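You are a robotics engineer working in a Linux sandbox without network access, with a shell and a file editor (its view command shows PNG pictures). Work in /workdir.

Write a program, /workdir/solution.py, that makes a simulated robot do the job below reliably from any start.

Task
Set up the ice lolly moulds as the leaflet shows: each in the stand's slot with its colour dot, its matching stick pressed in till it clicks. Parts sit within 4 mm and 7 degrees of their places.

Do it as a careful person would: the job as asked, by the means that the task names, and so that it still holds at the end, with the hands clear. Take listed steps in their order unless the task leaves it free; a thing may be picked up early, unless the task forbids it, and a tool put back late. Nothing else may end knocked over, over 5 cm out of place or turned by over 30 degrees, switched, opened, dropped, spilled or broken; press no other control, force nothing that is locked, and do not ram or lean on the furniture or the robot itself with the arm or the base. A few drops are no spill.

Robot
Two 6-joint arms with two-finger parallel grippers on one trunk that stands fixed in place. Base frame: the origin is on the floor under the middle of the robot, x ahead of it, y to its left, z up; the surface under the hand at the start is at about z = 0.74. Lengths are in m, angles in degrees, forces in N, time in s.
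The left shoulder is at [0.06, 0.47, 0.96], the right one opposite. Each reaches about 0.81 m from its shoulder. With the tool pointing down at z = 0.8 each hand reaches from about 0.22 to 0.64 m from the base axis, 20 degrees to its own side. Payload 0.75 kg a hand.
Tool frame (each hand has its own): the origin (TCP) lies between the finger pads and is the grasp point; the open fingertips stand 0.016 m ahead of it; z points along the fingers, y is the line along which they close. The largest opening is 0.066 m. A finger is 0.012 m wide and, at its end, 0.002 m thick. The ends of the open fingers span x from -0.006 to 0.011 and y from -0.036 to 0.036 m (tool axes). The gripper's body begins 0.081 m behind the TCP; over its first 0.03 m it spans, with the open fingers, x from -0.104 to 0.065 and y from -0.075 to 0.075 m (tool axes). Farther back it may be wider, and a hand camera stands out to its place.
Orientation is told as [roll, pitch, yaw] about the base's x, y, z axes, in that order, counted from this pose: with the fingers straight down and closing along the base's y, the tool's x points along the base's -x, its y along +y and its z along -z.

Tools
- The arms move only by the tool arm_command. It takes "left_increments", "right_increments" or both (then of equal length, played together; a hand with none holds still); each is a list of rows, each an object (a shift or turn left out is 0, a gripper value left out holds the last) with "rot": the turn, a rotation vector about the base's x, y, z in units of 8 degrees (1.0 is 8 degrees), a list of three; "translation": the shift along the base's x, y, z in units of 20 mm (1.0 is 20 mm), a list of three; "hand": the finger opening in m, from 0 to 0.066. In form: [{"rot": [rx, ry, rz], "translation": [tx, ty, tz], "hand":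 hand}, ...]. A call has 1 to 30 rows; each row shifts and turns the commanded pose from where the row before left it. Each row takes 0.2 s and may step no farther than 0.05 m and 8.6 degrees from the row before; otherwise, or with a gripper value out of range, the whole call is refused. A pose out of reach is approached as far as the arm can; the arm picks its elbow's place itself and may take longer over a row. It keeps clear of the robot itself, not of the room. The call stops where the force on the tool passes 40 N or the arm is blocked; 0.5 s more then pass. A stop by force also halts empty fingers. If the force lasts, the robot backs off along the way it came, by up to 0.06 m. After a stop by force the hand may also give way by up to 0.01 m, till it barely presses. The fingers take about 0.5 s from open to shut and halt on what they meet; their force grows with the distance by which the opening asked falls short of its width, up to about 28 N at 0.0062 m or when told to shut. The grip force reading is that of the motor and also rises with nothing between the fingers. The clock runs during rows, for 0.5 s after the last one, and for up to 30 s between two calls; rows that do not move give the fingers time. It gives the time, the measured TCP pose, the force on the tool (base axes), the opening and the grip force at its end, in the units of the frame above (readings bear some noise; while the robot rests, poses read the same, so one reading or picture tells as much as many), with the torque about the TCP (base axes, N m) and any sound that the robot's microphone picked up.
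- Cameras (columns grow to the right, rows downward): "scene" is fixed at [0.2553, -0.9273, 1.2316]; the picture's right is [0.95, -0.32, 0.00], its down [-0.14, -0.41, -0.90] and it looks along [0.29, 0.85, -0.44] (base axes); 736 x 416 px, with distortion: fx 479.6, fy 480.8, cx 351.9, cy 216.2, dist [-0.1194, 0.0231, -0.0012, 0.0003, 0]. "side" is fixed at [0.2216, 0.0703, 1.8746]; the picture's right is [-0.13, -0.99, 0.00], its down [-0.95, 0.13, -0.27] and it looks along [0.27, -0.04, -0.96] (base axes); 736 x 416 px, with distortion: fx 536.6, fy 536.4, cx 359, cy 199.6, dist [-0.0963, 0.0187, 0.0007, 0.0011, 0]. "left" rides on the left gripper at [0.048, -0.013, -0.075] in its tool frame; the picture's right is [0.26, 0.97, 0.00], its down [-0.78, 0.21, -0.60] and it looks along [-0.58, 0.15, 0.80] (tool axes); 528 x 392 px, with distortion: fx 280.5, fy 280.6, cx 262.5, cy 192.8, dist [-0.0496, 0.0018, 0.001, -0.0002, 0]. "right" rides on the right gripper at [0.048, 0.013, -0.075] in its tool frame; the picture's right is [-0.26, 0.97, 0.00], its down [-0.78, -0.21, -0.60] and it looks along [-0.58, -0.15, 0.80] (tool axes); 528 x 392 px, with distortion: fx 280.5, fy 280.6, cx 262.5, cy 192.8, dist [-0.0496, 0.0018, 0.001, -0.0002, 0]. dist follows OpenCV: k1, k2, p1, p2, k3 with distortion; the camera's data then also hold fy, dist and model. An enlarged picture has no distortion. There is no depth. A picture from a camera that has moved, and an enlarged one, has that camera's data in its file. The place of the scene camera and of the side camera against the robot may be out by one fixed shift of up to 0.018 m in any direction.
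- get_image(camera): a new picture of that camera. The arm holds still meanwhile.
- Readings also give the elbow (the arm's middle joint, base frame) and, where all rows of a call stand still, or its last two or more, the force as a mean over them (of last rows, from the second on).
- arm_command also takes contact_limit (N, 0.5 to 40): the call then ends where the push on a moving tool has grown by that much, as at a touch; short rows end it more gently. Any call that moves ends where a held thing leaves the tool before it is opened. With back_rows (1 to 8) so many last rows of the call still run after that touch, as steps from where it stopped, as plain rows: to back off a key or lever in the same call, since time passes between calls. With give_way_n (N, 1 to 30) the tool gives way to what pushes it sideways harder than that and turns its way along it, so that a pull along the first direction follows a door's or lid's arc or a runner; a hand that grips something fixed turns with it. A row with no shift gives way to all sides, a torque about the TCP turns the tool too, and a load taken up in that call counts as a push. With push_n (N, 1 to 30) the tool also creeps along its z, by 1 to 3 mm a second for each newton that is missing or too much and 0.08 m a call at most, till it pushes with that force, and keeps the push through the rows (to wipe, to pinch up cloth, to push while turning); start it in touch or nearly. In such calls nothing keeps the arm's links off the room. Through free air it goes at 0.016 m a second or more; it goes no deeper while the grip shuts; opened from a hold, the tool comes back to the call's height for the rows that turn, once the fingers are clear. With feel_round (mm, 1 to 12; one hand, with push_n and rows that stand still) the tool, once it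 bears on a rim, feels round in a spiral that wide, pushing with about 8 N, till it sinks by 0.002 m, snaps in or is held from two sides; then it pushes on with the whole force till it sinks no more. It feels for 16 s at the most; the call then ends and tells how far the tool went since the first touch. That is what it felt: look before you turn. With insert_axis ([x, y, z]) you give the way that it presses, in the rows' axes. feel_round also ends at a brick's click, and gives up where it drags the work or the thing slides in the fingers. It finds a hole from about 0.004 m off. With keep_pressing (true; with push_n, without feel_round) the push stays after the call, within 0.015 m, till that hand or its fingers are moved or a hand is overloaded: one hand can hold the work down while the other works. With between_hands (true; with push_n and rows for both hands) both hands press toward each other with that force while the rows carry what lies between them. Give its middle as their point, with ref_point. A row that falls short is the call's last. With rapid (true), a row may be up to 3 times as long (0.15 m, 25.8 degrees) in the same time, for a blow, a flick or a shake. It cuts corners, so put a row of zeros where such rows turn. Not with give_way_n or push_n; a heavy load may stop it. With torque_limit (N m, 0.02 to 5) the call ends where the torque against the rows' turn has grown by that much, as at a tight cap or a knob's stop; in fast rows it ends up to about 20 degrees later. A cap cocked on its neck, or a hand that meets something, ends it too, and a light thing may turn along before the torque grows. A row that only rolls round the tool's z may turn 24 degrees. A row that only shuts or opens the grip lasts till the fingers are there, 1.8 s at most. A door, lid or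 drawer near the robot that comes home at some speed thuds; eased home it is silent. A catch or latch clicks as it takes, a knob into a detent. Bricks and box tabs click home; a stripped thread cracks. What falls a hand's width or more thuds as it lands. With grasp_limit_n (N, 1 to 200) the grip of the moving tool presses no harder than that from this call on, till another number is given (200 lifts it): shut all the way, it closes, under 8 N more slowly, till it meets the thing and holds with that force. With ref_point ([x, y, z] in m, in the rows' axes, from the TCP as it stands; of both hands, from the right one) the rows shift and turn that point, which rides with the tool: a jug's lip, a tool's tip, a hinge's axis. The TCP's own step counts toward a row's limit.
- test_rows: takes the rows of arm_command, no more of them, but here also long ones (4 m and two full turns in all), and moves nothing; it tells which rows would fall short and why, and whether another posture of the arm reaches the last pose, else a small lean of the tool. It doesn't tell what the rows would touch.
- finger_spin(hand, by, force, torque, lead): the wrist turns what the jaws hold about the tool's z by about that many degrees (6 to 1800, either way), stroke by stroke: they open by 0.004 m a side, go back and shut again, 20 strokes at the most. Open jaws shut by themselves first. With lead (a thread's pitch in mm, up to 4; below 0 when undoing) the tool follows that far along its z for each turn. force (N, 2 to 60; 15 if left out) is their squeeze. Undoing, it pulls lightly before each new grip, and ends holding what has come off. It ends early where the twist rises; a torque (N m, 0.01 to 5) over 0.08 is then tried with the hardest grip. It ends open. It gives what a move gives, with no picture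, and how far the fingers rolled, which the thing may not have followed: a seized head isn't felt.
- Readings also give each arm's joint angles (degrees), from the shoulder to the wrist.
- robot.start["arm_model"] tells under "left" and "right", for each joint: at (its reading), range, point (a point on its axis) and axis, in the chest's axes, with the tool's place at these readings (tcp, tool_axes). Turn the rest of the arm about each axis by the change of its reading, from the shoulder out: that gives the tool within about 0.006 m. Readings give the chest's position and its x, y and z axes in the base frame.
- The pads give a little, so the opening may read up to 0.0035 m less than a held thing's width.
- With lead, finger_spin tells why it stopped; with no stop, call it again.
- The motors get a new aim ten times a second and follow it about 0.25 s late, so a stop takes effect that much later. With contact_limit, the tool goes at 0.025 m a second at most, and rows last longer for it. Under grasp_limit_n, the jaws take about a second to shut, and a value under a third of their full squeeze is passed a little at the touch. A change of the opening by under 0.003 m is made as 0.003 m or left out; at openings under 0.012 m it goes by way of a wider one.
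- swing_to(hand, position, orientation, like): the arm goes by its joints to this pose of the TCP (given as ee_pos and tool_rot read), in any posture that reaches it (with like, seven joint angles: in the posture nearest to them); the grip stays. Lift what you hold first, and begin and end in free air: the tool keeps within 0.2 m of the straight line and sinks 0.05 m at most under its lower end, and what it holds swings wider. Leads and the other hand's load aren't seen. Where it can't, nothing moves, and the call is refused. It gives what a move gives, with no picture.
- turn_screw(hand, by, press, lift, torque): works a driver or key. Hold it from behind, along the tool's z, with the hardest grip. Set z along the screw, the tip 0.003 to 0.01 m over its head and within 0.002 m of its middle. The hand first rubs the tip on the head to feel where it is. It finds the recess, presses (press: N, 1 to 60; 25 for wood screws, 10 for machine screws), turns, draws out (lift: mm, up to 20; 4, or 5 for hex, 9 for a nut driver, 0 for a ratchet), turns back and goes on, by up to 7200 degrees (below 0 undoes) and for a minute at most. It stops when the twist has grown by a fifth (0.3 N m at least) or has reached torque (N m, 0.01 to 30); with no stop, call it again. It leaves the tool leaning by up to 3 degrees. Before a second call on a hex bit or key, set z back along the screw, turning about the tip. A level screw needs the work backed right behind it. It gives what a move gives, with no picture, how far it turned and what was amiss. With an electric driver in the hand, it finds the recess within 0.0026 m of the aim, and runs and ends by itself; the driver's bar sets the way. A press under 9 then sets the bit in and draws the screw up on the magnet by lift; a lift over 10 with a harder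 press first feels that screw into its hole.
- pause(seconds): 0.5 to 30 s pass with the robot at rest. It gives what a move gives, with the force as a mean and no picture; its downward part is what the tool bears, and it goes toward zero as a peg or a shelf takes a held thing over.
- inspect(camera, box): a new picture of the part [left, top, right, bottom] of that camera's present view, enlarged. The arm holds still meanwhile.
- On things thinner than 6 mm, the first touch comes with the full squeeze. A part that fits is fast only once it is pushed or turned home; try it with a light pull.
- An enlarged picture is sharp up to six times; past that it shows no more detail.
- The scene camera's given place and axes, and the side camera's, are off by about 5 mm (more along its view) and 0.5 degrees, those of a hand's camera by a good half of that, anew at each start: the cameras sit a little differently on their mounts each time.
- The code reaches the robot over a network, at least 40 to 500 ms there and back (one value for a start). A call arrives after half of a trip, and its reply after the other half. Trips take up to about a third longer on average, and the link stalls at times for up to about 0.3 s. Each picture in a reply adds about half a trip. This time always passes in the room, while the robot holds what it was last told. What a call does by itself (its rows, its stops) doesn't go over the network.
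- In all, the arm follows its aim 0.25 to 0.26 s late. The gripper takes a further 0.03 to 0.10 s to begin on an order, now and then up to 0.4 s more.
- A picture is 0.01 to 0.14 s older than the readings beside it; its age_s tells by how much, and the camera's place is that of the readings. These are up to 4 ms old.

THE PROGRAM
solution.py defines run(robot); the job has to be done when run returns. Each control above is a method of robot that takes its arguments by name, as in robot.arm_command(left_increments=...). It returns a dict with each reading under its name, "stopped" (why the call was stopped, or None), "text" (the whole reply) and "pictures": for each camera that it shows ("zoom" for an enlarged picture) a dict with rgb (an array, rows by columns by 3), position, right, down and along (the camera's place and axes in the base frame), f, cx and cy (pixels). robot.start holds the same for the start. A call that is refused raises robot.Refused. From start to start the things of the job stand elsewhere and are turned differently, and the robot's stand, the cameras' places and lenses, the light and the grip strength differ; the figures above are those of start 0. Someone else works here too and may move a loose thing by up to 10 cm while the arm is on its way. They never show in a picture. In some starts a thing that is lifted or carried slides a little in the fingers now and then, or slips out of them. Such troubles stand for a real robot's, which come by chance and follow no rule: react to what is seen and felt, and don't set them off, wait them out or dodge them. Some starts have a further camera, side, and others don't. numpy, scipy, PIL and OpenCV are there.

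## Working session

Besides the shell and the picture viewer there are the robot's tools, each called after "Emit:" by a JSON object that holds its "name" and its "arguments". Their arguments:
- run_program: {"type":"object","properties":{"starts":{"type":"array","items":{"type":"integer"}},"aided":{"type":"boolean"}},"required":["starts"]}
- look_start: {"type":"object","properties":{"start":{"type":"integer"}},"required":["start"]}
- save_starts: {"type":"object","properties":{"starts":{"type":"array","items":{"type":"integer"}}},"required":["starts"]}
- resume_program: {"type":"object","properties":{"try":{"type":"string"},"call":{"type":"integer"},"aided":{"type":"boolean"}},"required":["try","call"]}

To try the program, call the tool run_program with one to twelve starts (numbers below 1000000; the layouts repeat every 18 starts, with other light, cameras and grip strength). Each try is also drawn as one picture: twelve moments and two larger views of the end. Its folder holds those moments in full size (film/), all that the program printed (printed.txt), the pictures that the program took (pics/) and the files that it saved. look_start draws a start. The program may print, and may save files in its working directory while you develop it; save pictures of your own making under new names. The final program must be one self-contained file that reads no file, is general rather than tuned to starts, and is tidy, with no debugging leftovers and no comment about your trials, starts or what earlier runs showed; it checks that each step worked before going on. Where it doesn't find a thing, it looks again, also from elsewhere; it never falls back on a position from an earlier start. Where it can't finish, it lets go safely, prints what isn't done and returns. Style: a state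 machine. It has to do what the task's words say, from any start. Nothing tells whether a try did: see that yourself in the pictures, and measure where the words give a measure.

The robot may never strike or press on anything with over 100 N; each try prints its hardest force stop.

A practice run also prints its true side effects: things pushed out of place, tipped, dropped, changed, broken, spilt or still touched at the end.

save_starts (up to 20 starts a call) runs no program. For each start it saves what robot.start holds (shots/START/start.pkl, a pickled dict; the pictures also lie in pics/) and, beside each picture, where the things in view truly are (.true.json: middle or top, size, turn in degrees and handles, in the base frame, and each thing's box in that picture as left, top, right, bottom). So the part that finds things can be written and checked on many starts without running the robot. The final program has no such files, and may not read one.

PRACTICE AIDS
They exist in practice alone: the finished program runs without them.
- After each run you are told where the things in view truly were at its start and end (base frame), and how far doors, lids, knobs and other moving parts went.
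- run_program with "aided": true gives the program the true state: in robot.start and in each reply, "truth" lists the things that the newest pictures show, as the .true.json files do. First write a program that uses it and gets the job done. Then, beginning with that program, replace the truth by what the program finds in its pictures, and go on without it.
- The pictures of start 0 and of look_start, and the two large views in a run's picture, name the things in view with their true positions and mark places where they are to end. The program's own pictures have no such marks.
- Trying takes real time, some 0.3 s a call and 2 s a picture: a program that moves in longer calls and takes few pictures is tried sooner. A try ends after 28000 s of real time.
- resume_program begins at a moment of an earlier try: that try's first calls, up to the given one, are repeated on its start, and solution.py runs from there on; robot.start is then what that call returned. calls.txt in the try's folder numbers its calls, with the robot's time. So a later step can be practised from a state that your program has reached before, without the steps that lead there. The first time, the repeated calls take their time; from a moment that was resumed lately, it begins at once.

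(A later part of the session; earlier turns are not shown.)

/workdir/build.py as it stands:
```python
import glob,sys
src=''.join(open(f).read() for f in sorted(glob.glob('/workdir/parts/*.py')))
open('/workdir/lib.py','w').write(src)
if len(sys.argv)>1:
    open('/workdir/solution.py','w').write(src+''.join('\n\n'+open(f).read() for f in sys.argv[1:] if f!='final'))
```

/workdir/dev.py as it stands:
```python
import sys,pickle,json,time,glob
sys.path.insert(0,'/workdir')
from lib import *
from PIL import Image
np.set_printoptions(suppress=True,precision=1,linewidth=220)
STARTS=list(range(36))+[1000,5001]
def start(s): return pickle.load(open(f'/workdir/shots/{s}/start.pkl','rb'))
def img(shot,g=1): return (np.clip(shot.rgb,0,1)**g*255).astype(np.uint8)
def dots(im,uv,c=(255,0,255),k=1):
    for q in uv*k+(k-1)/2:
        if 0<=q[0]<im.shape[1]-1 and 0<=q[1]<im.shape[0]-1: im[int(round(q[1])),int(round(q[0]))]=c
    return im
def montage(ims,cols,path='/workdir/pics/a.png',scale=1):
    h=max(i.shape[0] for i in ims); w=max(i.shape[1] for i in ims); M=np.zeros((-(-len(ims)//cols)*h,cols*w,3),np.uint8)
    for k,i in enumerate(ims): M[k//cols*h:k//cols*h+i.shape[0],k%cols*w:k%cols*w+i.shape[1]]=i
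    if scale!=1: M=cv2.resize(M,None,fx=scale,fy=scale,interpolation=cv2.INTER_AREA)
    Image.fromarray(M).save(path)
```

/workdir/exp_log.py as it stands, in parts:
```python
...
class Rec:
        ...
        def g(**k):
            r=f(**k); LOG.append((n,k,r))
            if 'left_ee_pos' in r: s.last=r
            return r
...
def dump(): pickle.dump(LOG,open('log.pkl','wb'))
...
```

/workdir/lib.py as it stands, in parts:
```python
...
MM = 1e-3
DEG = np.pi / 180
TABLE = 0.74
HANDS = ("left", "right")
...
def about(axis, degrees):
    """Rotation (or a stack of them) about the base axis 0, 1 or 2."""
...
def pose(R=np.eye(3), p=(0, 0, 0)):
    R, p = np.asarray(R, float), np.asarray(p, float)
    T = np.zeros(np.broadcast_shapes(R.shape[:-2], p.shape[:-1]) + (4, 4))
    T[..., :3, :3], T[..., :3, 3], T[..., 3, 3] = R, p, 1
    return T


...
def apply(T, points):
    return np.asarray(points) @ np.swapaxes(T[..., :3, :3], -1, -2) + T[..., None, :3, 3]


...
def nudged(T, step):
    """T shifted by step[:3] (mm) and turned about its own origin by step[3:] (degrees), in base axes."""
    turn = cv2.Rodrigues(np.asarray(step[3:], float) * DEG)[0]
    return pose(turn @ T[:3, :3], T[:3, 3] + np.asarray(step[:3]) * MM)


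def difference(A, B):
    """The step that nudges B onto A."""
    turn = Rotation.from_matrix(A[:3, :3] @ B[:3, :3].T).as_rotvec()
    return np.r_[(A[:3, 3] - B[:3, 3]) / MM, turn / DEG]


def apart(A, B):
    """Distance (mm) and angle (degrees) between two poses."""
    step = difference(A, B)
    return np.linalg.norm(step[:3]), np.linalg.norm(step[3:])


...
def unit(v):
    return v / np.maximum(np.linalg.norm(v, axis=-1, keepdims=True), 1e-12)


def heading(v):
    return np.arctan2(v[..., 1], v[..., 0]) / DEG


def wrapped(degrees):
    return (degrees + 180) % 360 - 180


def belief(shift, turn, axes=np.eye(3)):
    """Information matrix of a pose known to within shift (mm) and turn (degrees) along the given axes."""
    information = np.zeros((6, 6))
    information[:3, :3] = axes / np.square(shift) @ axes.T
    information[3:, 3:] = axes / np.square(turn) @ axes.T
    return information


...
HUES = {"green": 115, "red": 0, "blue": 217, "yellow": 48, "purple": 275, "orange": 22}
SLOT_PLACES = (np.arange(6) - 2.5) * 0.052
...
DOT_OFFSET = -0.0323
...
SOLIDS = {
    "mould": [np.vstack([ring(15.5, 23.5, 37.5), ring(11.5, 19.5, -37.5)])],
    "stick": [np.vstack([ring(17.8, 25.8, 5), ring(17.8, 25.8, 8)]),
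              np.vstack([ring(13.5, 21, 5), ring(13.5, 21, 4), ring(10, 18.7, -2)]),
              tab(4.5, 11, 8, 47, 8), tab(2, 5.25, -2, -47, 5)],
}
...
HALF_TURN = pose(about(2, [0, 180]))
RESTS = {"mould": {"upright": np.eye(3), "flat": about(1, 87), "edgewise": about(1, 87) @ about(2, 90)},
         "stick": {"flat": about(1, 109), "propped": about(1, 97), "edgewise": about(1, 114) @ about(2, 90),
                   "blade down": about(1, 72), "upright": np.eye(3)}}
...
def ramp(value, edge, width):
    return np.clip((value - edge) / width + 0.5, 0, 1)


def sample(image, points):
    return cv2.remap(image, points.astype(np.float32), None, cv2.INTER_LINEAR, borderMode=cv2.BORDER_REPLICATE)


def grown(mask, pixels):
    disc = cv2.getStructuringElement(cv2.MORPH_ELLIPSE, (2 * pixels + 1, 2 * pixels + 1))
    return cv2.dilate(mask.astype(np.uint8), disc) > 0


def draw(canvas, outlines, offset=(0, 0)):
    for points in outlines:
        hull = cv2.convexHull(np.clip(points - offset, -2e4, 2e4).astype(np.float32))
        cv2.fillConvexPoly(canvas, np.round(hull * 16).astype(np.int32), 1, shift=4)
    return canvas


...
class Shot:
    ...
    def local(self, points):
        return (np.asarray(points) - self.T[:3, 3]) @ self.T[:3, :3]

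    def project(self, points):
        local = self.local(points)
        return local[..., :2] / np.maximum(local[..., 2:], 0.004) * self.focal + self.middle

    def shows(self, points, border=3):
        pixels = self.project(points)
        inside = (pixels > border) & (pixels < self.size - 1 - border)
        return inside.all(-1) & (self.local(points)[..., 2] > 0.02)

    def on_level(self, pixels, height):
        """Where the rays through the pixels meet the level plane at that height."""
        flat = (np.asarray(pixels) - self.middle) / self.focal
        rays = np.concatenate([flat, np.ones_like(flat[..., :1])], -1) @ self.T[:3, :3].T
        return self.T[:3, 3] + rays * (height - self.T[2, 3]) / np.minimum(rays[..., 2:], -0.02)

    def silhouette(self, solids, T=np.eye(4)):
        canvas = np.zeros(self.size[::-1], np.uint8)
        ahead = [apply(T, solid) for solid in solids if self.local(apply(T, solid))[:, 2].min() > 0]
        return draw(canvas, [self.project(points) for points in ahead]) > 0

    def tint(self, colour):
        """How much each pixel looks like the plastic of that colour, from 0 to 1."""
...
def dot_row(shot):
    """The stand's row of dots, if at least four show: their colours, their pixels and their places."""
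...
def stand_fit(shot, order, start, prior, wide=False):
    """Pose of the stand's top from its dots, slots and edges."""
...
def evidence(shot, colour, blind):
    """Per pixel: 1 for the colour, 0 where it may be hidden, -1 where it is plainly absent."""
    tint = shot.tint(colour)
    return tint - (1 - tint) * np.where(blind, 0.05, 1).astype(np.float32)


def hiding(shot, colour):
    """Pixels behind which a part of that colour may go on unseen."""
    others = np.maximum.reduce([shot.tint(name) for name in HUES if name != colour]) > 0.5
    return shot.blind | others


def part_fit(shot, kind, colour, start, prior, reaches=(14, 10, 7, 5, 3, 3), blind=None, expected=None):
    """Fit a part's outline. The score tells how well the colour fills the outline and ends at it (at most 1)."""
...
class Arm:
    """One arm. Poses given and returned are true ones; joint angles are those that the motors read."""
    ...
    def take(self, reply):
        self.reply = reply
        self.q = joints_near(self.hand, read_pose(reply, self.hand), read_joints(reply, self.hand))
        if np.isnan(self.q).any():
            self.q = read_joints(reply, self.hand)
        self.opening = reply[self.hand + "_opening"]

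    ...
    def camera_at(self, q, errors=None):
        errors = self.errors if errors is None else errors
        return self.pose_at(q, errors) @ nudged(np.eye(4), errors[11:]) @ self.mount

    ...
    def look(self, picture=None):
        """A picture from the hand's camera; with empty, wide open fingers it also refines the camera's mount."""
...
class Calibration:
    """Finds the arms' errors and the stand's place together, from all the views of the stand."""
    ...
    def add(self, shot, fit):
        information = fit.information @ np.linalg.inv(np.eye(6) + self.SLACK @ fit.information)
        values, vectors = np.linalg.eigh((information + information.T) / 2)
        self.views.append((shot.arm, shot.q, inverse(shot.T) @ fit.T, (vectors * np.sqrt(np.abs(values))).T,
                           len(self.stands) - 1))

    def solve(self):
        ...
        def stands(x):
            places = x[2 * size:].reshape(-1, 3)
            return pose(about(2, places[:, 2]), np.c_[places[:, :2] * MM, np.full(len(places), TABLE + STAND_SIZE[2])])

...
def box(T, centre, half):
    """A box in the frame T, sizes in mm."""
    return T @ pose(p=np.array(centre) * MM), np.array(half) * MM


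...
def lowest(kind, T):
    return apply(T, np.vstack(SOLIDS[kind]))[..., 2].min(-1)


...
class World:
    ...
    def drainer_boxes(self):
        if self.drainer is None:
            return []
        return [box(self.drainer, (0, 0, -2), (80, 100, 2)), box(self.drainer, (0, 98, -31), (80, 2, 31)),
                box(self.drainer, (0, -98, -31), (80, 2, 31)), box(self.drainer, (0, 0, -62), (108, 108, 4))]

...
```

```bash
cd /workdir && cat > parts/65_finding.py <<'E'


# ---------------------------------------------------------------- finding things

CELL = 0.002
GRID = np.stack(np.meshgrid(np.arange(0.16, 0.90, CELL), np.arange(-0.72, 0.76, CELL), indexing="ij"), -1)
DRAINER_TOP = TABLE + 0.062
DRAINER_HOLES = np.array([(x, y) for x in (-0.0475, 0.0475) for y in (-0.072, 0, 0.072)])


def overhead(shot, image, height):
    """The image as seen on the level grid at that height, and where it can be trusted."""
    points = np.dstack([GRID, np.full(GRID.shape[:2], height)])
    pixels, steep = shot.project(points), unit(shot.T[:3, 3] - points)[..., 2] > 0.55
    return sample(image.astype(np.float32), pixels), shot.shows(points) & steep & (
        sample(grown(shot.blind, 2).astype(np.float32), pixels) < 0.5)


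def pooled(layers):
    """Mean of (values, trusted) layers; 0 where none is trusted."""
    return sum(values * trusted for values, trusted in layers) / np.maximum(sum(trusted for _, trusted in layers), 1)


def best_placing(score, points, weights, yaws, allowed):
    """The level pose at which the weighted points collect the most from the score grid: (sum, place, yaw)."""
    score, best = score.astype(np.float32), (-np.inf, None, None)
    size = int(np.linalg.norm(points, axis=1).max() / CELL) + 2
    for yaw in yaws:
        kernel = np.zeros((2 * size + 1,) * 2, np.float32)
        cells = np.round(points @ about(2, yaw)[:2, :2].T / CELL).astype(int) + size
        np.add.at(kernel, tuple(cells.T), weights)
        sums = np.where(allowed, cv2.filter2D(score, -1, kernel, borderType=cv2.BORDER_CONSTANT), -np.inf)
        cell = np.unravel_index(sums.argmax(), sums.shape)
        best = max(best, (sums[cell], GRID[cell], yaw), key=lambda found: found[0])
    return best


def find_drainer(shots):
    """Pose of the drainer's top from its six holes."""
    radius = np.linalg.norm(np.mgrid[-7:8, -7:8], axis=0) * CELL
    hole, around = [(mask / mask.sum()).astype(np.float32) for mask in (radius < 0.0058, np.abs(radius - 0.011) < 0.0022)]
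    layers = []
    for shot in shots:
        light, trusted = overhead(shot, np.log(shot.rgb.mean(2) + 0.03), DRAINER_TOP)
        grey = overhead(shot, shot.saturation < shot.wood_saturation - 0.17, DRAINER_TOP)[0] * trusted
        level = cv2.filter2D(light, -1, around)
        rough = np.sqrt(np.maximum(cv2.filter2D(light ** 2, -1, around) - level ** 2, 0))
        contrast = level - cv2.filter2D(light, -1, hole)
        plain = cv2.filter2D(grey, -1, around)
        layers.append((np.clip(contrast - 3 * rough, 0, 1) ** 0.5 * (plain > 0.85), plain > 0.85))
    score, everywhere = pooled(layers), np.ones(GRID.shape[:2], bool)
    _, _, yaw = best_placing(cv2.dilate(score, np.ones((2, 2))), DRAINER_HOLES, 1, range(-90, 90, 3), everywhere)
    total, place, yaw = best_placing(score, DRAINER_HOLES, 1, np.arange(yaw - 3, yaw + 3.1, 0.5), everywhere)
    return pose(about(2, yaw), (*place, DRAINER_TOP)) if total > 1.2 else None


def find_leaflet(shots, stand):
    """Pose of the middle of the leaflet's foot: the long edge behind the stand where wood gives way to paper."""
    paper = pooled([overhead(shot, 1 - 2 * ramp(shot.saturation, shot.wood_saturation - 0.14, 0.1), TABLE)
                    for shot in shots])
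    points = np.stack(np.meshgrid(np.arange(-0.012, 0.013, 0.004), np.arange(-0.24, 0.241, 0.004)), -1).reshape(-1, 2)
    points = points[np.abs(points[:, 0]) > 0.001]
    weights = np.where((points[:, 0] > 0) & (np.abs(points[:, 1]) < 0.21), 1, -1) / len(points)
    behind = (GRID[..., 0] > stand[0, 3] + 0.09) & (np.abs(GRID[..., 1] - stand[1, 3]) < 0.25)
    total, place, yaw = best_placing(paper, points, weights, np.arange(-15, 16, 1.5), behind)
    return pose(about(2, yaw), (*place, TABLE)) if total > 0.4 else None


def find_heaps(shots):
    """Boxes round big coloured things such as folded clothes."""
    def vivid(shot):
        return (shot.saturation > shot.wood_saturation + 0.17) | (
            (np.abs(wrapped(shot.hue - 30)) > 30) & (shot.saturation > 0.35))

    mask = pooled([overhead(shot, vivid(shot), TABLE + 0.04) for shot in shots]) > 0.5
    mask = ~grown(~grown(mask, 2), 20)
    heaps = []
    for contour in cv2.findContours(grown(mask, 18).astype(np.uint8), cv2.RETR_EXTERNAL, cv2.CHAIN_APPROX_NONE)[0]:
        centre, size, yaw = cv2.minAreaRect((GRID[contour[:, 0, 1], contour[:, 0, 0]] / MM).astype(np.float32))
        heaps.append(box(pose(about(2, yaw), (*np.array(centre) * MM, TABLE)), (0, 0, 21), (*np.array(size) / 2 + 4, 21)))
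    return heaps


def box_corners(T, half):
    return apply(T, np.array(list(itertools.product((-1, 1), repeat=3))) * half)


def cover_for(shot, world, colour):
    """Where a part of that colour could lie hidden: behind fingers, other parts, the stand or the drainer."""
    tops = world.drainer_boxes()[:3] + [box(world.stand, (0, 0, -2), (164, 42, 2))]
    return hiding(shot, colour) | shot.silhouette([box_corners(*top) for top in tops])


def rest_prior(kind, T):
    """How far a part at rest may be from this pose."""
    level = about(2, heading(T[:, 2]))
    if kind == "mould":
        return belief((25, 25, 5), (1.5, 1.5, 25))
    return belief((25, 25, 6), (6, 8, 25), level)


RESTING_TURNS = [(kind, name, about(2, yaw) @ R) for kind in RESTS for name, R in RESTS[kind].items()
                 for yaw in range(0, 180 if name == "upright" else 360, 15)]


def blobs_of(shot, world, colour):
    """Middles of the patches of that colour that could be a loose part."""
    mask = grown(shot.tint(colour) > 0.5, 1)
    if world.leaflet is not None:
        mask &= ~shot.silhouette([box_corners(*box(world.leaflet @ pose(about(1, 27)), (0, 0, 150), (0, 210, 140)))])
    count, _, stats, centres = cv2.connectedComponentsWithStats(mask.astype(np.uint8))
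    for k in range(1, count):
        place = shot.on_level(centres[k], TABLE + 0.025)
        area = stats[k, 4] * (shot.local(place)[2] / shot.focal[0] / MM) ** 2
        if 350 < area < 40000 and stats[k, 4] > 60 and 0.15 < place[0] < 0.88 and abs(place[1]) < 0.75:
            yield centres[k]


def guesses_at(shot, pixel, proof, kinds, count=4):
    """The resting poses whose outlines best fit the colour round that pixel: (kind, pose)."""
    per_metre = shot.focal[0] / shot.local(shot.on_level(pixel, TABLE + 0.03))[2]
    zoom, half, slack = min(1.0, 450 / per_metre), 40, 16
    warp = np.array([[zoom, 0, half + slack - zoom * pixel[0]], [0, zoom, half + slack - zoom * pixel[1]]])
    window = cv2.warpAffine(proof, warp, (2 * (half + slack) + 1,) * 2, flags=cv2.INTER_AREA, borderValue=-0.05)
    found = []
    for kind, name, R in RESTING_TURNS:
        if kind in kinds:
            height = TABLE + 0.003 - lowest(kind, pose(R)) if (kind, name) != ("stick", "upright") else DRAINER_TOP + 0.002
            T = pose(R, shot.on_level(pixel, height))
            shape = draw(np.zeros((2 * half + 1,) * 2, np.uint8),
                         [(shot.project(apply(T, solid)) - pixel) * zoom + half for solid in SOLIDS[kind]])
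            _, total, _, at = cv2.minMaxLoc(cv2.matchTemplate(window, shape.astype(np.float32), cv2.TM_CCORR))
            found.append((total, kind, pose(R, shot.on_level(pixel + (np.array(at) - slack) / zoom, height))))
    chosen = []
    for total, kind, T in sorted(found, key=lambda guess: -guess[0]):
        if len(chosen) < count and total > 0 and all(kind != k or mismatch(T, U)[1] > 35 for k, U in chosen):
            chosen.append((kind, T))
    return chosen


def like(T, reference):
    """T, or T after a half turn about its own axis, whichever is nearer to the reference."""
    return min(T @ HALF_TURN, key=lambda option: apart(option, reference)[1])


def mismatch(T, reference):
    return apart(like(T, reference), reference)


def weigh(shots, covers, kind, colour, T):
    """Fit a resting part in every shot that shows it. Gives the pooled pose and how well the colour is explained."""
    slack, prior = np.diag([2.0] * 3 + [1.0] * 3) ** 2, rest_prior(kind, T)
    information, pull, gain, best = prior, np.zeros(6), 0.0, 0.0
    for shot, cover in zip(shots, covers):
        if shot.shows(T[:3, 3], 0):
            fit = part_fit(shot, kind, colour, T, belief([5] * 3, [6] * 3) + prior, (6, 4, 3), cover)
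            pixel_area = (shot.local(T[:3, 3])[2] / shot.focal[0] / MM) ** 2
            gain += (2 * fit.score - 1) * fit.area * pixel_area
            if fit.score > 0.6:
                weight = fit.information @ np.linalg.inv(np.eye(6) + slack @ fit.information)
                information, pull = information + weight, pull + weight @ difference(fit.T, T)
                best = max(best, fit.score * min(fit.area * pixel_area / 900, 1))
    return nudged(T, np.linalg.solve(information, pull)), gain, best


def find_parts(shots, world, colour, kinds=tuple(SOLIDS)):
    """Best pose of each kind of part of that colour in these shots: {kind: (pose, quality)}."""
    covers = [cover_for(shot, world, colour) for shot in shots]
    guesses = []
    for shot, cover in zip(shots, covers):
        proof = evidence(shot, colour, cover)
        for pixel in blobs_of(shot, world, colour):
            for kind, T in guesses_at(shot, pixel, proof, tuple(SOLIDS)):
                fit = part_fit(shot, kind, colour, T, rest_prior(kind, T), (8, 6, 4, 3), cover)
                if fit.score > 0.6 and all(kind != k or np.greater(mismatch(fit.T, U), (10, 20)).any() for k, U in guesses):
                    guesses.append((kind, fit.T))
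    weighed = sorted(((kind, *weigh(shots, covers, kind, colour, T)) for kind, T in guesses), key=lambda g: -g[2])
    found = {}
    for kind, T, gain, quality in weighed:
        if quality > 0.65 and gain > 0 and kind not in found and all(apart(T, U)[0] > 25 for U, _ in found.values()):
            found[kind] = T, quality
    return {kind: found[kind] for kind in kinds if kind in found}


def stand_in(shot):
    """The order of the dots and the pose of the stand, if the shot shows the whole row."""
    row = dot_row(shot)
    if len(row) < 6:
        return None
    places = np.array([place for _, place in row])
    R = about(2, heading(places[-1] - places[0]))
    return [colour for colour, _ in row], pose(R, places.mean(0) - R[:, 1] * DOT_OFFSET)
E
python build.py; cat > t13.py <<'E'
from dev import *
class Fake:
    def __init__(s,r): s.start=r
def load(path):
    log=pickle.load(open(path,'rb')); R=Fake(log[0][2]); arms={h:Arm(R,h) for h in HANDS}; shots=[]; truth={}
    for n,k,r in log:
        for t in r.get('truth',[]): truth[t['name']]=t
        if 'left_ee_pos' in r:
            for a in arms.values(): a.take(r)
        for h in HANDS:
            if h in r.get('pictures',{}): shots.append(arms[h].look(r['pictures'][h]))
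    return arms,shots,truth
def survey(arms,shots):
    w=World(); w.order,w.stand=next(f for f in map(stand_in,shots[::-1]) if f)
    cal=Calibration(arms.values(),w.stand)
    for prior,wide in ((belief([25]*3,[3]*3),True),(belief([4]*3,[1]*3),False)):
        cal.views=[]
        for sh in shots:
            if sh.shows(apply(w.stand,np.c_[SLOT_PLACES,np.zeros((6,2))])).sum()>=2:
                f=stand_fit(sh,w.order,w.stand,prior,wide)
                if f.support>=70: cal.add(sh,f)
        cal.solve(); w.stand=cal.stands[-1]
        for sh in shots: sh.T=sh.arm.camera_at(sh.q)
    return w,cal
if __name__=='__main__':
  for path in sorted(glob.glob('runs/01[12]_start*/log.pkl')):
    S=int(path.split('start')[1].split('/')[0])
    if len(sys.argv)>1 and str(S) not in sys.argv[1:]: continue
    t0=time.time(); arms,shots,truth=load(path); w,cal=survey(arms,shots); t1=time.time()
    w.drainer=find_drainer(shots); w.leaflet=find_leaflet(shots,w.stand); w.heaps=find_heaps(shots); t2=time.time()
    def err(T,name,yaw0=0):
        if T is None: return None
        t=truth.get(name); return t and np.r_[(T[:2,3]-t['centre'][:2])/MM,wrapped(2*(heading(T[:,0])-t['yaw']+yaw0))/2]
    print(S,len(cal.views),'stand',err(w.stand,'lolly stand'),'drainer',err(w.drainer,'grey drainer',90),'leaflet',err(w.leaflet,'lolly leaflet',90),'heaps',[(T[:2,3]*1e3).round().tolist()+(h[:2]*2e3).round().tolist() for T,h in w.heaps])
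    out=[]
    for c in HUES:
        f=find_parts(shots,w,c)
        for kind in SOLIDS:
            t=truth[f'{c} lolly {kind}']
            if kind not in f: out.append(f'MISSING {c} {kind}'); continue
            T,q=f[kind]; w.parts[kind,c].T=T; e=(T[:3,3]-t['centre'])/MM; dt=np.arccos(T[2,2])/DEG-t['tilt']; dy=wrapped(2*(heading(T[:,0])-t['yaw']))/2
            out.append(f"{c[0]}{kind[0]} {np.linalg.norm(e):.0f}/{dt:.0f}/{dy:.0f}/{q:.2f}"+('!' if np.linalg.norm(e)>9 or abs(dt)>7 or abs(dy)>8 else ''))
    print('   ',' | '.join(out),f'  t {t1-t0:.0f} {t2-t1:.0f} {time.time()-t2:.0f}')
    pickle.dump((w,{h:a.errors for h,a in arms.items()}),open(f'worlds/{S%18}.pkl','wb'))
E
mkdir -p worlds; python t13.py
```

```text
18 13 stand [1.6 1.6 0.5] drainer [3. 1. 0.] leaflet [-91.   -3.    0.5] heaps [[783.0, -591.0, 132.0, 206.0], [508.0, -619.0, 218.0, 192.0]]
    gm 5/-0/4/0.97 | gs 5/0/2/0.89 | rm 4/1/-0/0.93 | rs 3/0/-1/0.96 | bm 4/0/1/0.87 | bs 4/3/-15/0.87! | ym 4/1/1/0.96 | ys 4/1/0/0.93 | pm 5/1/1/0.89 | ps 3/0/-1/0.97 | om 5/1/1/0.90 | os 4/0/-1/0.95   t 2 4 22
19 14 stand [ 0.5 -4.  -0.7] drainer [-2.  -5.  -1.5] leaflet [-90.   3.  -1.] heaps [[758.0, -511.0, 118.0, 199.0], [495.0, -525.0, 190.0, 222.0]]
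    gm 9/1/3/0.86 | gs 6/-7/-5/0.87 | rm 7/1/3/0.96 | rs 4/0/4/0.97 | bm 5/0/-2/0.84 | bs 6/3/9/0.91! | ym 7/1/0/0.95 | ys 7/0/0/0.97 | pm 8/0/-4/0.84 | ps 6/0/-9/0.96! | om 6/1/-3/0.90 | os 5/2/-5/0.94   t 2 5 32
20 15 stand [3.9 1.1 0.4] drainer None leaflet [-90.  10.   1.] heaps [[767.0, -499.0, 119.0, 206.0], [485.0, -520.0, 185.0, 220.0]]
    gm 4/1/0/0.91 | gs 6/1/-6/0.94 | rm 5/2/3/0.97 | rs 6/1/2/0.93 | bm 2/1/9/0.86! | bs 5/1/12/0.92! | ym 4/1/0/0.95 | ys 7/-2/-1/0.96 | pm 3/1/2/0.96 | ps 7/1/-1/0.96 | om 3/0/2/0.90 | os 6/-3/0/0.95   t 3 5 33
21 16 stand [6.5 3.7 0.5] drainer [9. 6. 0.] leaflet [-87.    5.    0.5] heaps [[783.0, -497.0, 135.0, 214.0], [510.0, -515.0, 190.0, 220.0]]
    gm 6/0/-0/0.94 | gs 498/-105/74/0.85! | rm 5/1/2/0.92 | rs 10/1/-4/0.96! | bm 7/1/-11/0.88! | bs 11/0/-3/0.91! | ym 9/1/2/0.92! | ys 8/0/-0/0.97 | pm 6/0/-3/0.92 | ps 10/-0/3/0.94! | om 4/0/1/0.91 | os 12/27/-3/0.79!   t 2 5 31
22 15 stand [9.  1.9 0. ] drainer [9. 2. 0.] leaflet [-84.   -5.    0.5] heaps [[784.0, -608.0, 142.0, 202.0], [511.0, -620.0, 217.0, 189.0]]
    gm 9/-0/-0/0.87! | gs 10/-0/5/0.93! | rm 10/0/-0/0.96! | rs 10/1/2/0.97! | bm 9/-0/-1/0.88! | MISSING blue stick | ym 12/1/6/0.96! | ys 9/-2/-6/0.95! | pm 10/-0/8/0.97! | ps 9/1/4/0.88 | om 7/0/-2/0.91 | os 10/1/1/0.97!   t 3 5 28
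23 15 stand [ 8.  -2.8 -0.7] drainer [ 6.  -3.  -0.5] leaflet [-85.   -1.   -0.5] heaps [[739.0, -568.0, 143.0, 97.0], [500.0, -631.0, 216.0, 186.0]]
    gm 9/0/-0/0.88! | gs 8/0/1/0.91 | rm 11/1/0/0.97! | rs 9/1/1/0.93 | bm 722/87/-39/0.99! | bs 8/1/-1/0.99 | ym 10/2/3/0.95! | ys 8/-1/-6/0.96 | MISSING purple mould | ps 7/0/-1/0.90 | om 10/0/-0/0.96! | os 9/1/-3/0.97   t 2 5 31
24 15 stand [ 0.5 -2.6 -0.6] drainer [-1. -2. -1.] leaflet [-94.   -7.   -1.5] heaps [[749.0, -503.0, 115.0, 196.0], [495.0, -522.0, 220.0, 193.0]]
    gm 8/0/3/0.92 | gs 3/3/-6/0.94 | rm 3/0/1/0.94 | rs 4/-0/-1/0.91 | bm 5/0/-5/0.75 | bs 4/1/-2/0.95 | ym 3/1/7/0.92 | ys 4/1/0/0.97 | pm 4/1/0/0.95 | ps 4/-1/-2/0.92 | om 4/1/3/0.93 | os 3/2/-0/0.95   t 3 5 32
25 16 stand [1. 4. 1.] drainer [3.  6.  0.5] leaflet [-93.   8.   0.] heaps [[785.0, -502.0, 129.0, 225.0], [505.0, -519.0, 219.0, 187.0]]
    gm 7/0/-1/0.90 | gs 6/1/18/0.92! | rm 7/1/-6/0.92 | rs 6/-2/1/0.91 | bm 7/1/2/0.90 | bs 8/-0/-23/0.90! | ym 3/1/7/0.88 | ys 6/-0/3/0.95 | pm 5/1/-3/0.92 | ps 6/-2/-2/0.87 | om 8/2/-1/0.93 | os 5/2/1/0.92   t 2 4 30
```

```bash
cd /workdir; ls; wc -l parts/*.py; cat parts/00_head.py parts/10_geometry.py parts/20_arm_model.py parts/30_shapes.py
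```

```text
__pycache__
build.py
calib.pkl
dev.py
exp1.py
exp2.py
exp3.py
exp4.py
exp5.py
exp6.py
exp7.py
exp_head.py
exp_log.py
lib.py
mont.py
parts
pics
runs
shots
show.py
solution.py
src
start0
t1.py
t10.py
t11.py
t12.py
t13.py
t2.py
t3.py
t4.py
t5.py
t6.py
t7.py
t8.py
t9.py
tile.py
worlds
   16 parts/00_head.py
   76 parts/10_geometry.py
   87 parts/20_arm_model.py
   47 parts/30_shapes.py
  299 parts/40_vision.py
  161 parts/50_arm.py
  136 parts/60_world.py
  192 parts/65_finding.py
  176 parts/70_planner.py
   91 parts/75_travel.py
 1281 total
"""Set up the ice lolly moulds: every mould into the slot with its dot, then every stick pressed home."""
import itertools
from dataclasses import dataclass, field

import cv2
import numpy as np
from scipy.optimize import least_squares
from scipy.spatial.transform import Rotation

MM = 1e-3
DEG = np.pi / 180
TABLE = 0.74
HANDS = ("left", "right")
OTHER = {"left": "right", "right": "left"}
SIDE = {"left": 1, "right": -1}
UP = np.array([0.0, 0.0, 1.0])


# ---------------------------------------------------------------- geometry

def about(axis, degrees):
    """Rotation (or a stack of them) about the base axis 0, 1 or 2."""
    angle = np.asarray(degrees, float) * DEG
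    R = np.zeros(angle.shape + (3, 3))
    i, j = (axis + 1) % 3, (axis + 2) % 3
    R[..., axis, axis] = 1
    R[..., i, i] = R[..., j, j] = np.cos(angle)
    R[..., j, i] = np.sin(angle)
    R[..., i, j] = -np.sin(angle)
    return R


def pose(R=np.eye(3), p=(0, 0, 0)):
    R, p = np.asarray(R, float), np.asarray(p, float)
    T = np.zeros(np.broadcast_shapes(R.shape[:-2], p.shape[:-1]) + (4, 4))
    T[..., :3, :3], T[..., :3, 3], T[..., 3, 3] = R, p, 1
    return T


def inverse(T):
    R = np.swapaxes(T[..., :3, :3], -1, -2)
    return pose(R, -(R @ T[..., :3, 3:])[..., 0])


def apply(T, points):
    return np.asarray(points) @ np.swapaxes(T[..., :3, :3], -1, -2) + T[..., None, :3, 3]


def shifted(T, by):
    return pose(T[..., :3, :3], T[..., :3, 3] + by)


def nudged(T, step):
    """T shifted by step[:3] (mm) and turned about its own origin by step[3:] (degrees), in base axes."""
    turn = cv2.Rodrigues(np.asarray(step[3:], float) * DEG)[0]
    return pose(turn @ T[:3, :3], T[:3, 3] + np.asarray(step[:3]) * MM)


def difference(A, B):
    """The step that nudges B onto A."""
    turn = Rotation.from_matrix(A[:3, :3] @ B[:3, :3].T).as_rotvec()
    return np.r_[(A[:3, 3] - B[:3, 3]) / MM, turn / DEG]


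def apart(A, B):
    """Distance (mm) and angle (degrees) between two poses."""
    step = difference(A, B)
    return np.linalg.norm(step[:3]), np.linalg.norm(step[3:])


def between(A, B, share):
    return nudged(A, difference(B, A) * share)


def unit(v):
    return v / np.maximum(np.linalg.norm(v, axis=-1, keepdims=True), 1e-12)


def heading(v):
    return np.arctan2(v[..., 1], v[..., 0]) / DEG


def wrapped(degrees):
    return (degrees + 180) % 360 - 180


def belief(shift, turn, axes=np.eye(3)):
    """Information matrix of a pose known to within shift (mm) and turn (degrees) along the given axes."""
    information = np.zeros((6, 6))
    information[:3, :3] = axes / np.square(shift) @ axes.T
    information[3:, 3:] = axes / np.square(turn) @ axes.T
    return information


# ---------------------------------------------------------------- the arms' build

UPPER_ARM, UPPER_ARM_BEND = np.hypot(0.30, 0.06), np.arctan2(0.06, 0.30) / DEG
FOREARM, TOOL_LENGTH = 0.30, 0.1997
JOINT_LOW = np.array([-175.0, -104, 2, -175, -105, -175])
JOINT_HIGH = np.array([175.0, 70, 178, 175, 126, 175])
POINTING_DOWN = np.diag([-1.0, 1, -1])
WRIST_TO_TOOL = about(1, 90)
WIDE_OPEN = 0.066


def shoulder(hand):
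    return np.array([0.06, 0.47 * SIDE[hand], 0.96])


def aim(azimuth, lean, roll=0):
    """Tool leaning from straight down toward the azimuth; at roll 0 the camera is on its under side."""
    return about(2, azimuth) @ about(1, -np.asarray(lean)) @ POINTING_DOWN @ about(2, roll)


def links(hand, q):
    """Elbow, wrist, tool pose and the six joint axes for joint angles q (degrees, may be a stack)."""
    q, sign = np.moveaxis(np.asarray(q, float), -1, 0), -SIDE[hand]
    swivel = about(2, sign * q[0])
    elbow = shoulder(hand) + (swivel @ about(1, q[1] + UPPER_ARM_BEND))[..., 2] * UPPER_ARM
    forearm = swivel @ about(1, q[1] + q[2] - 90)
    wrist = elbow + forearm[..., 0] * FOREARM
    rolled = forearm @ about(0, sign * q[3])
    R = rolled @ about(1, q[4]) @ about(0, sign * q[5]) @ WRIST_TO_TOOL
    axes = (sign * swivel[..., 2], swivel[..., 1], swivel[..., 1], sign * forearm[..., 0], rolled[..., 1],
            sign * R[..., 2])
    return elbow, wrist, pose(R, wrist + TOOL_LENGTH * R[..., 2]), axes


def tool_pose(hand, q):
    return links(hand, q)[2]


def joints_for(hand, T, bend=1):
    """Joint angles for tool poses with the wrist bent the given way; NaN where out of reach."""
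    sign = -SIDE[hand]
    wrist = T[..., :3, 3] - TOOL_LENGTH * T[..., :3, 2] - shoulder(hand)
    reach = np.linalg.norm(wrist, axis=-1)
    swivel, rise = heading(wrist), np.arcsin(wrist[..., 2] / reach) / DEG
    with np.errstate(invalid="ignore"):
        at_shoulder = np.arccos((UPPER_ARM ** 2 + reach ** 2 - FOREARM ** 2) / (2 * UPPER_ARM * reach)) / DEG
        at_wrist = np.arccos((FOREARM ** 2 + reach ** 2 - UPPER_ARM ** 2) / (2 * FOREARM * reach)) / DEG
    forearm = about(2, swivel) @ about(1, at_wrist - rise)
    M = np.swapaxes(forearm, -1, -2) @ T[..., :3, :3] @ WRIST_TO_TOOL.T
    return np.stack([sign * swivel, 90 - rise - at_shoulder - UPPER_ARM_BEND,
                     at_shoulder + at_wrist + UPPER_ARM_BEND,
                     sign * np.arctan2(bend * M[..., 1, 0], -bend * M[..., 2, 0]) / DEG,
                     bend * np.arccos(np.clip(M[..., 0, 0], -1, 1)) / DEG,
                     sign * np.arctan2(bend * M[..., 0, 1], bend * M[..., 0, 2]) / DEG], -1)


def joints_near(hand, T, q):
    options = [joints_for(hand, T, bend) for bend in (1, -1)]
    return min(options, key=lambda option: np.abs(option - q).max())


def gravity_load(hand, q):
    """Torque (N m) that the arm's own weight puts on each joint."""
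    elbow, wrist, tool, axes = links(hand, q)
    origins = (shoulder(hand), shoulder(hand), elbow, wrist, wrist, wrist)
    masses = ((0.8, 1, 0.3 * shoulder(hand) + 0.7 * elbow), (0.6, 2, 0.45 * elbow + 0.55 * wrist),
              (0.9, 5, wrist + tool[..., :3, :3] @ [-0.008, 0, 0.09]))
    return np.stack([sum((np.cross(centre - origins[j], -9.81 * mass * UP) * axes[j]).sum(-1)
                         for mass, last, centre in masses if last >= j) for j in range(6)], -1)


def friction_band(hand, q):
    """Middle and half width (degrees) of the band by which each joint may trail its command."""
    load = gravity_load(hand, q)
    return (np.array([0, -0.2, -0.3, 0, 0, 0]) - load * [0, 0.162, 0, 0.5, 0.4, 0],
            np.array([0.17, 0.5, 0.5, 0.18, 0.24, 0.22]) + np.abs(load) * [0, 0.096, 0, 0.3, 0, 0])


def read_pose(reply, hand):
    turn = Rotation.from_euler("xyz", reply[hand + "_tool_rot"], degrees=True).as_matrix()
    return pose(turn @ POINTING_DOWN, reply[hand + "_ee_pos"])


def read_joints(reply, hand):
    return np.delete(np.array(reply[hand + "_joint angles"], float), 2)


# ---------------------------------------------------------------- the things' shapes (convex pieces, z up)

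HUES = {"green": 115, "red": 0, "blue": 217, "yellow": 48, "purple": 275, "orange": 22}
SLOT_PLACES = (np.arange(6) - 2.5) * 0.052
STAND_SIZE = np.array([0.328, 0.084, 0.044])
DOT_OFFSET = -0.0323


def ring(half_x, half_y, z, corners=32):
    """A rounded rectangle, sizes in mm."""
    angle = np.arange(corners) * 2 * np.pi / corners
    c, s = np.cos(angle), np.sin(angle)
    radius = (np.abs(c) ** 5 + np.abs(s) ** 5) ** -0.2
    return np.c_[half_x * radius * c, half_y * radius * s, np.full(corners, z)] * MM


def tab(half_x, half_y, root, end, radius):
    """A flat tongue along z with a rounded end, sizes in mm."""
    angle, way = np.linspace(0, np.pi / 2, 5), np.sign(end - root)
    y = np.r_[half_y, half_y - radius + radius * np.cos(angle)]
    z = np.r_[root, end - way * radius * (1 - np.sin(angle))]
    return np.vstack([np.c_[np.full(6, sx * half_x), sy * y, z] for sx in (1, -1) for sy in (1, -1)]) * MM


SOLIDS = {
    "mould": [np.vstack([ring(15.5, 23.5, 37.5), ring(11.5, 19.5, -37.5)])],
    "stick": [np.vstack([ring(17.8, 25.8, 5), ring(17.8, 25.8, 8)]),
              np.vstack([ring(13.5, 21, 5), ring(13.5, 21, 4), ring(10, 18.7, -2)]),
              tab(4.5, 11, 8, 47, 8), tab(2, 5.25, -2, -47, 5)],
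}

FINGER_SECTIONS = ((15.3, -1.2, 8.6, -0.3, 1.5), (-28.7, -16.6, 17.3, 3.8, 21.2), (-50, -25, 29, 5.8, 25.5))


def fingers(opening, sections=FINGER_SECTIONS):
    """Both fingers in the tool frame, from cross sections (z, x from, x to, inner y, outer y) in mm."""
    corners = np.array([(x, y, z) for z, *box in sections for x in box[:2] for y in box[2:]]) * MM
    return [(corners + [0, opening / 2, 0]) * [1, side, 1] for side in (1, -1)]


PINCH = np.array([3.7, 0, 9]) * MM
HALF_TURN = pose(about(2, [0, 180]))
RESTS = {"mould": {"upright": np.eye(3), "flat": about(1, 87), "edgewise": about(1, 87) @ about(2, 90)},
         "stick": {"flat": about(1, 109), "propped": about(1, 97), "edgewise": about(1, 114) @ about(2, 90),
                   "blade down": about(1, 72), "upright": np.eye(3)}}
```

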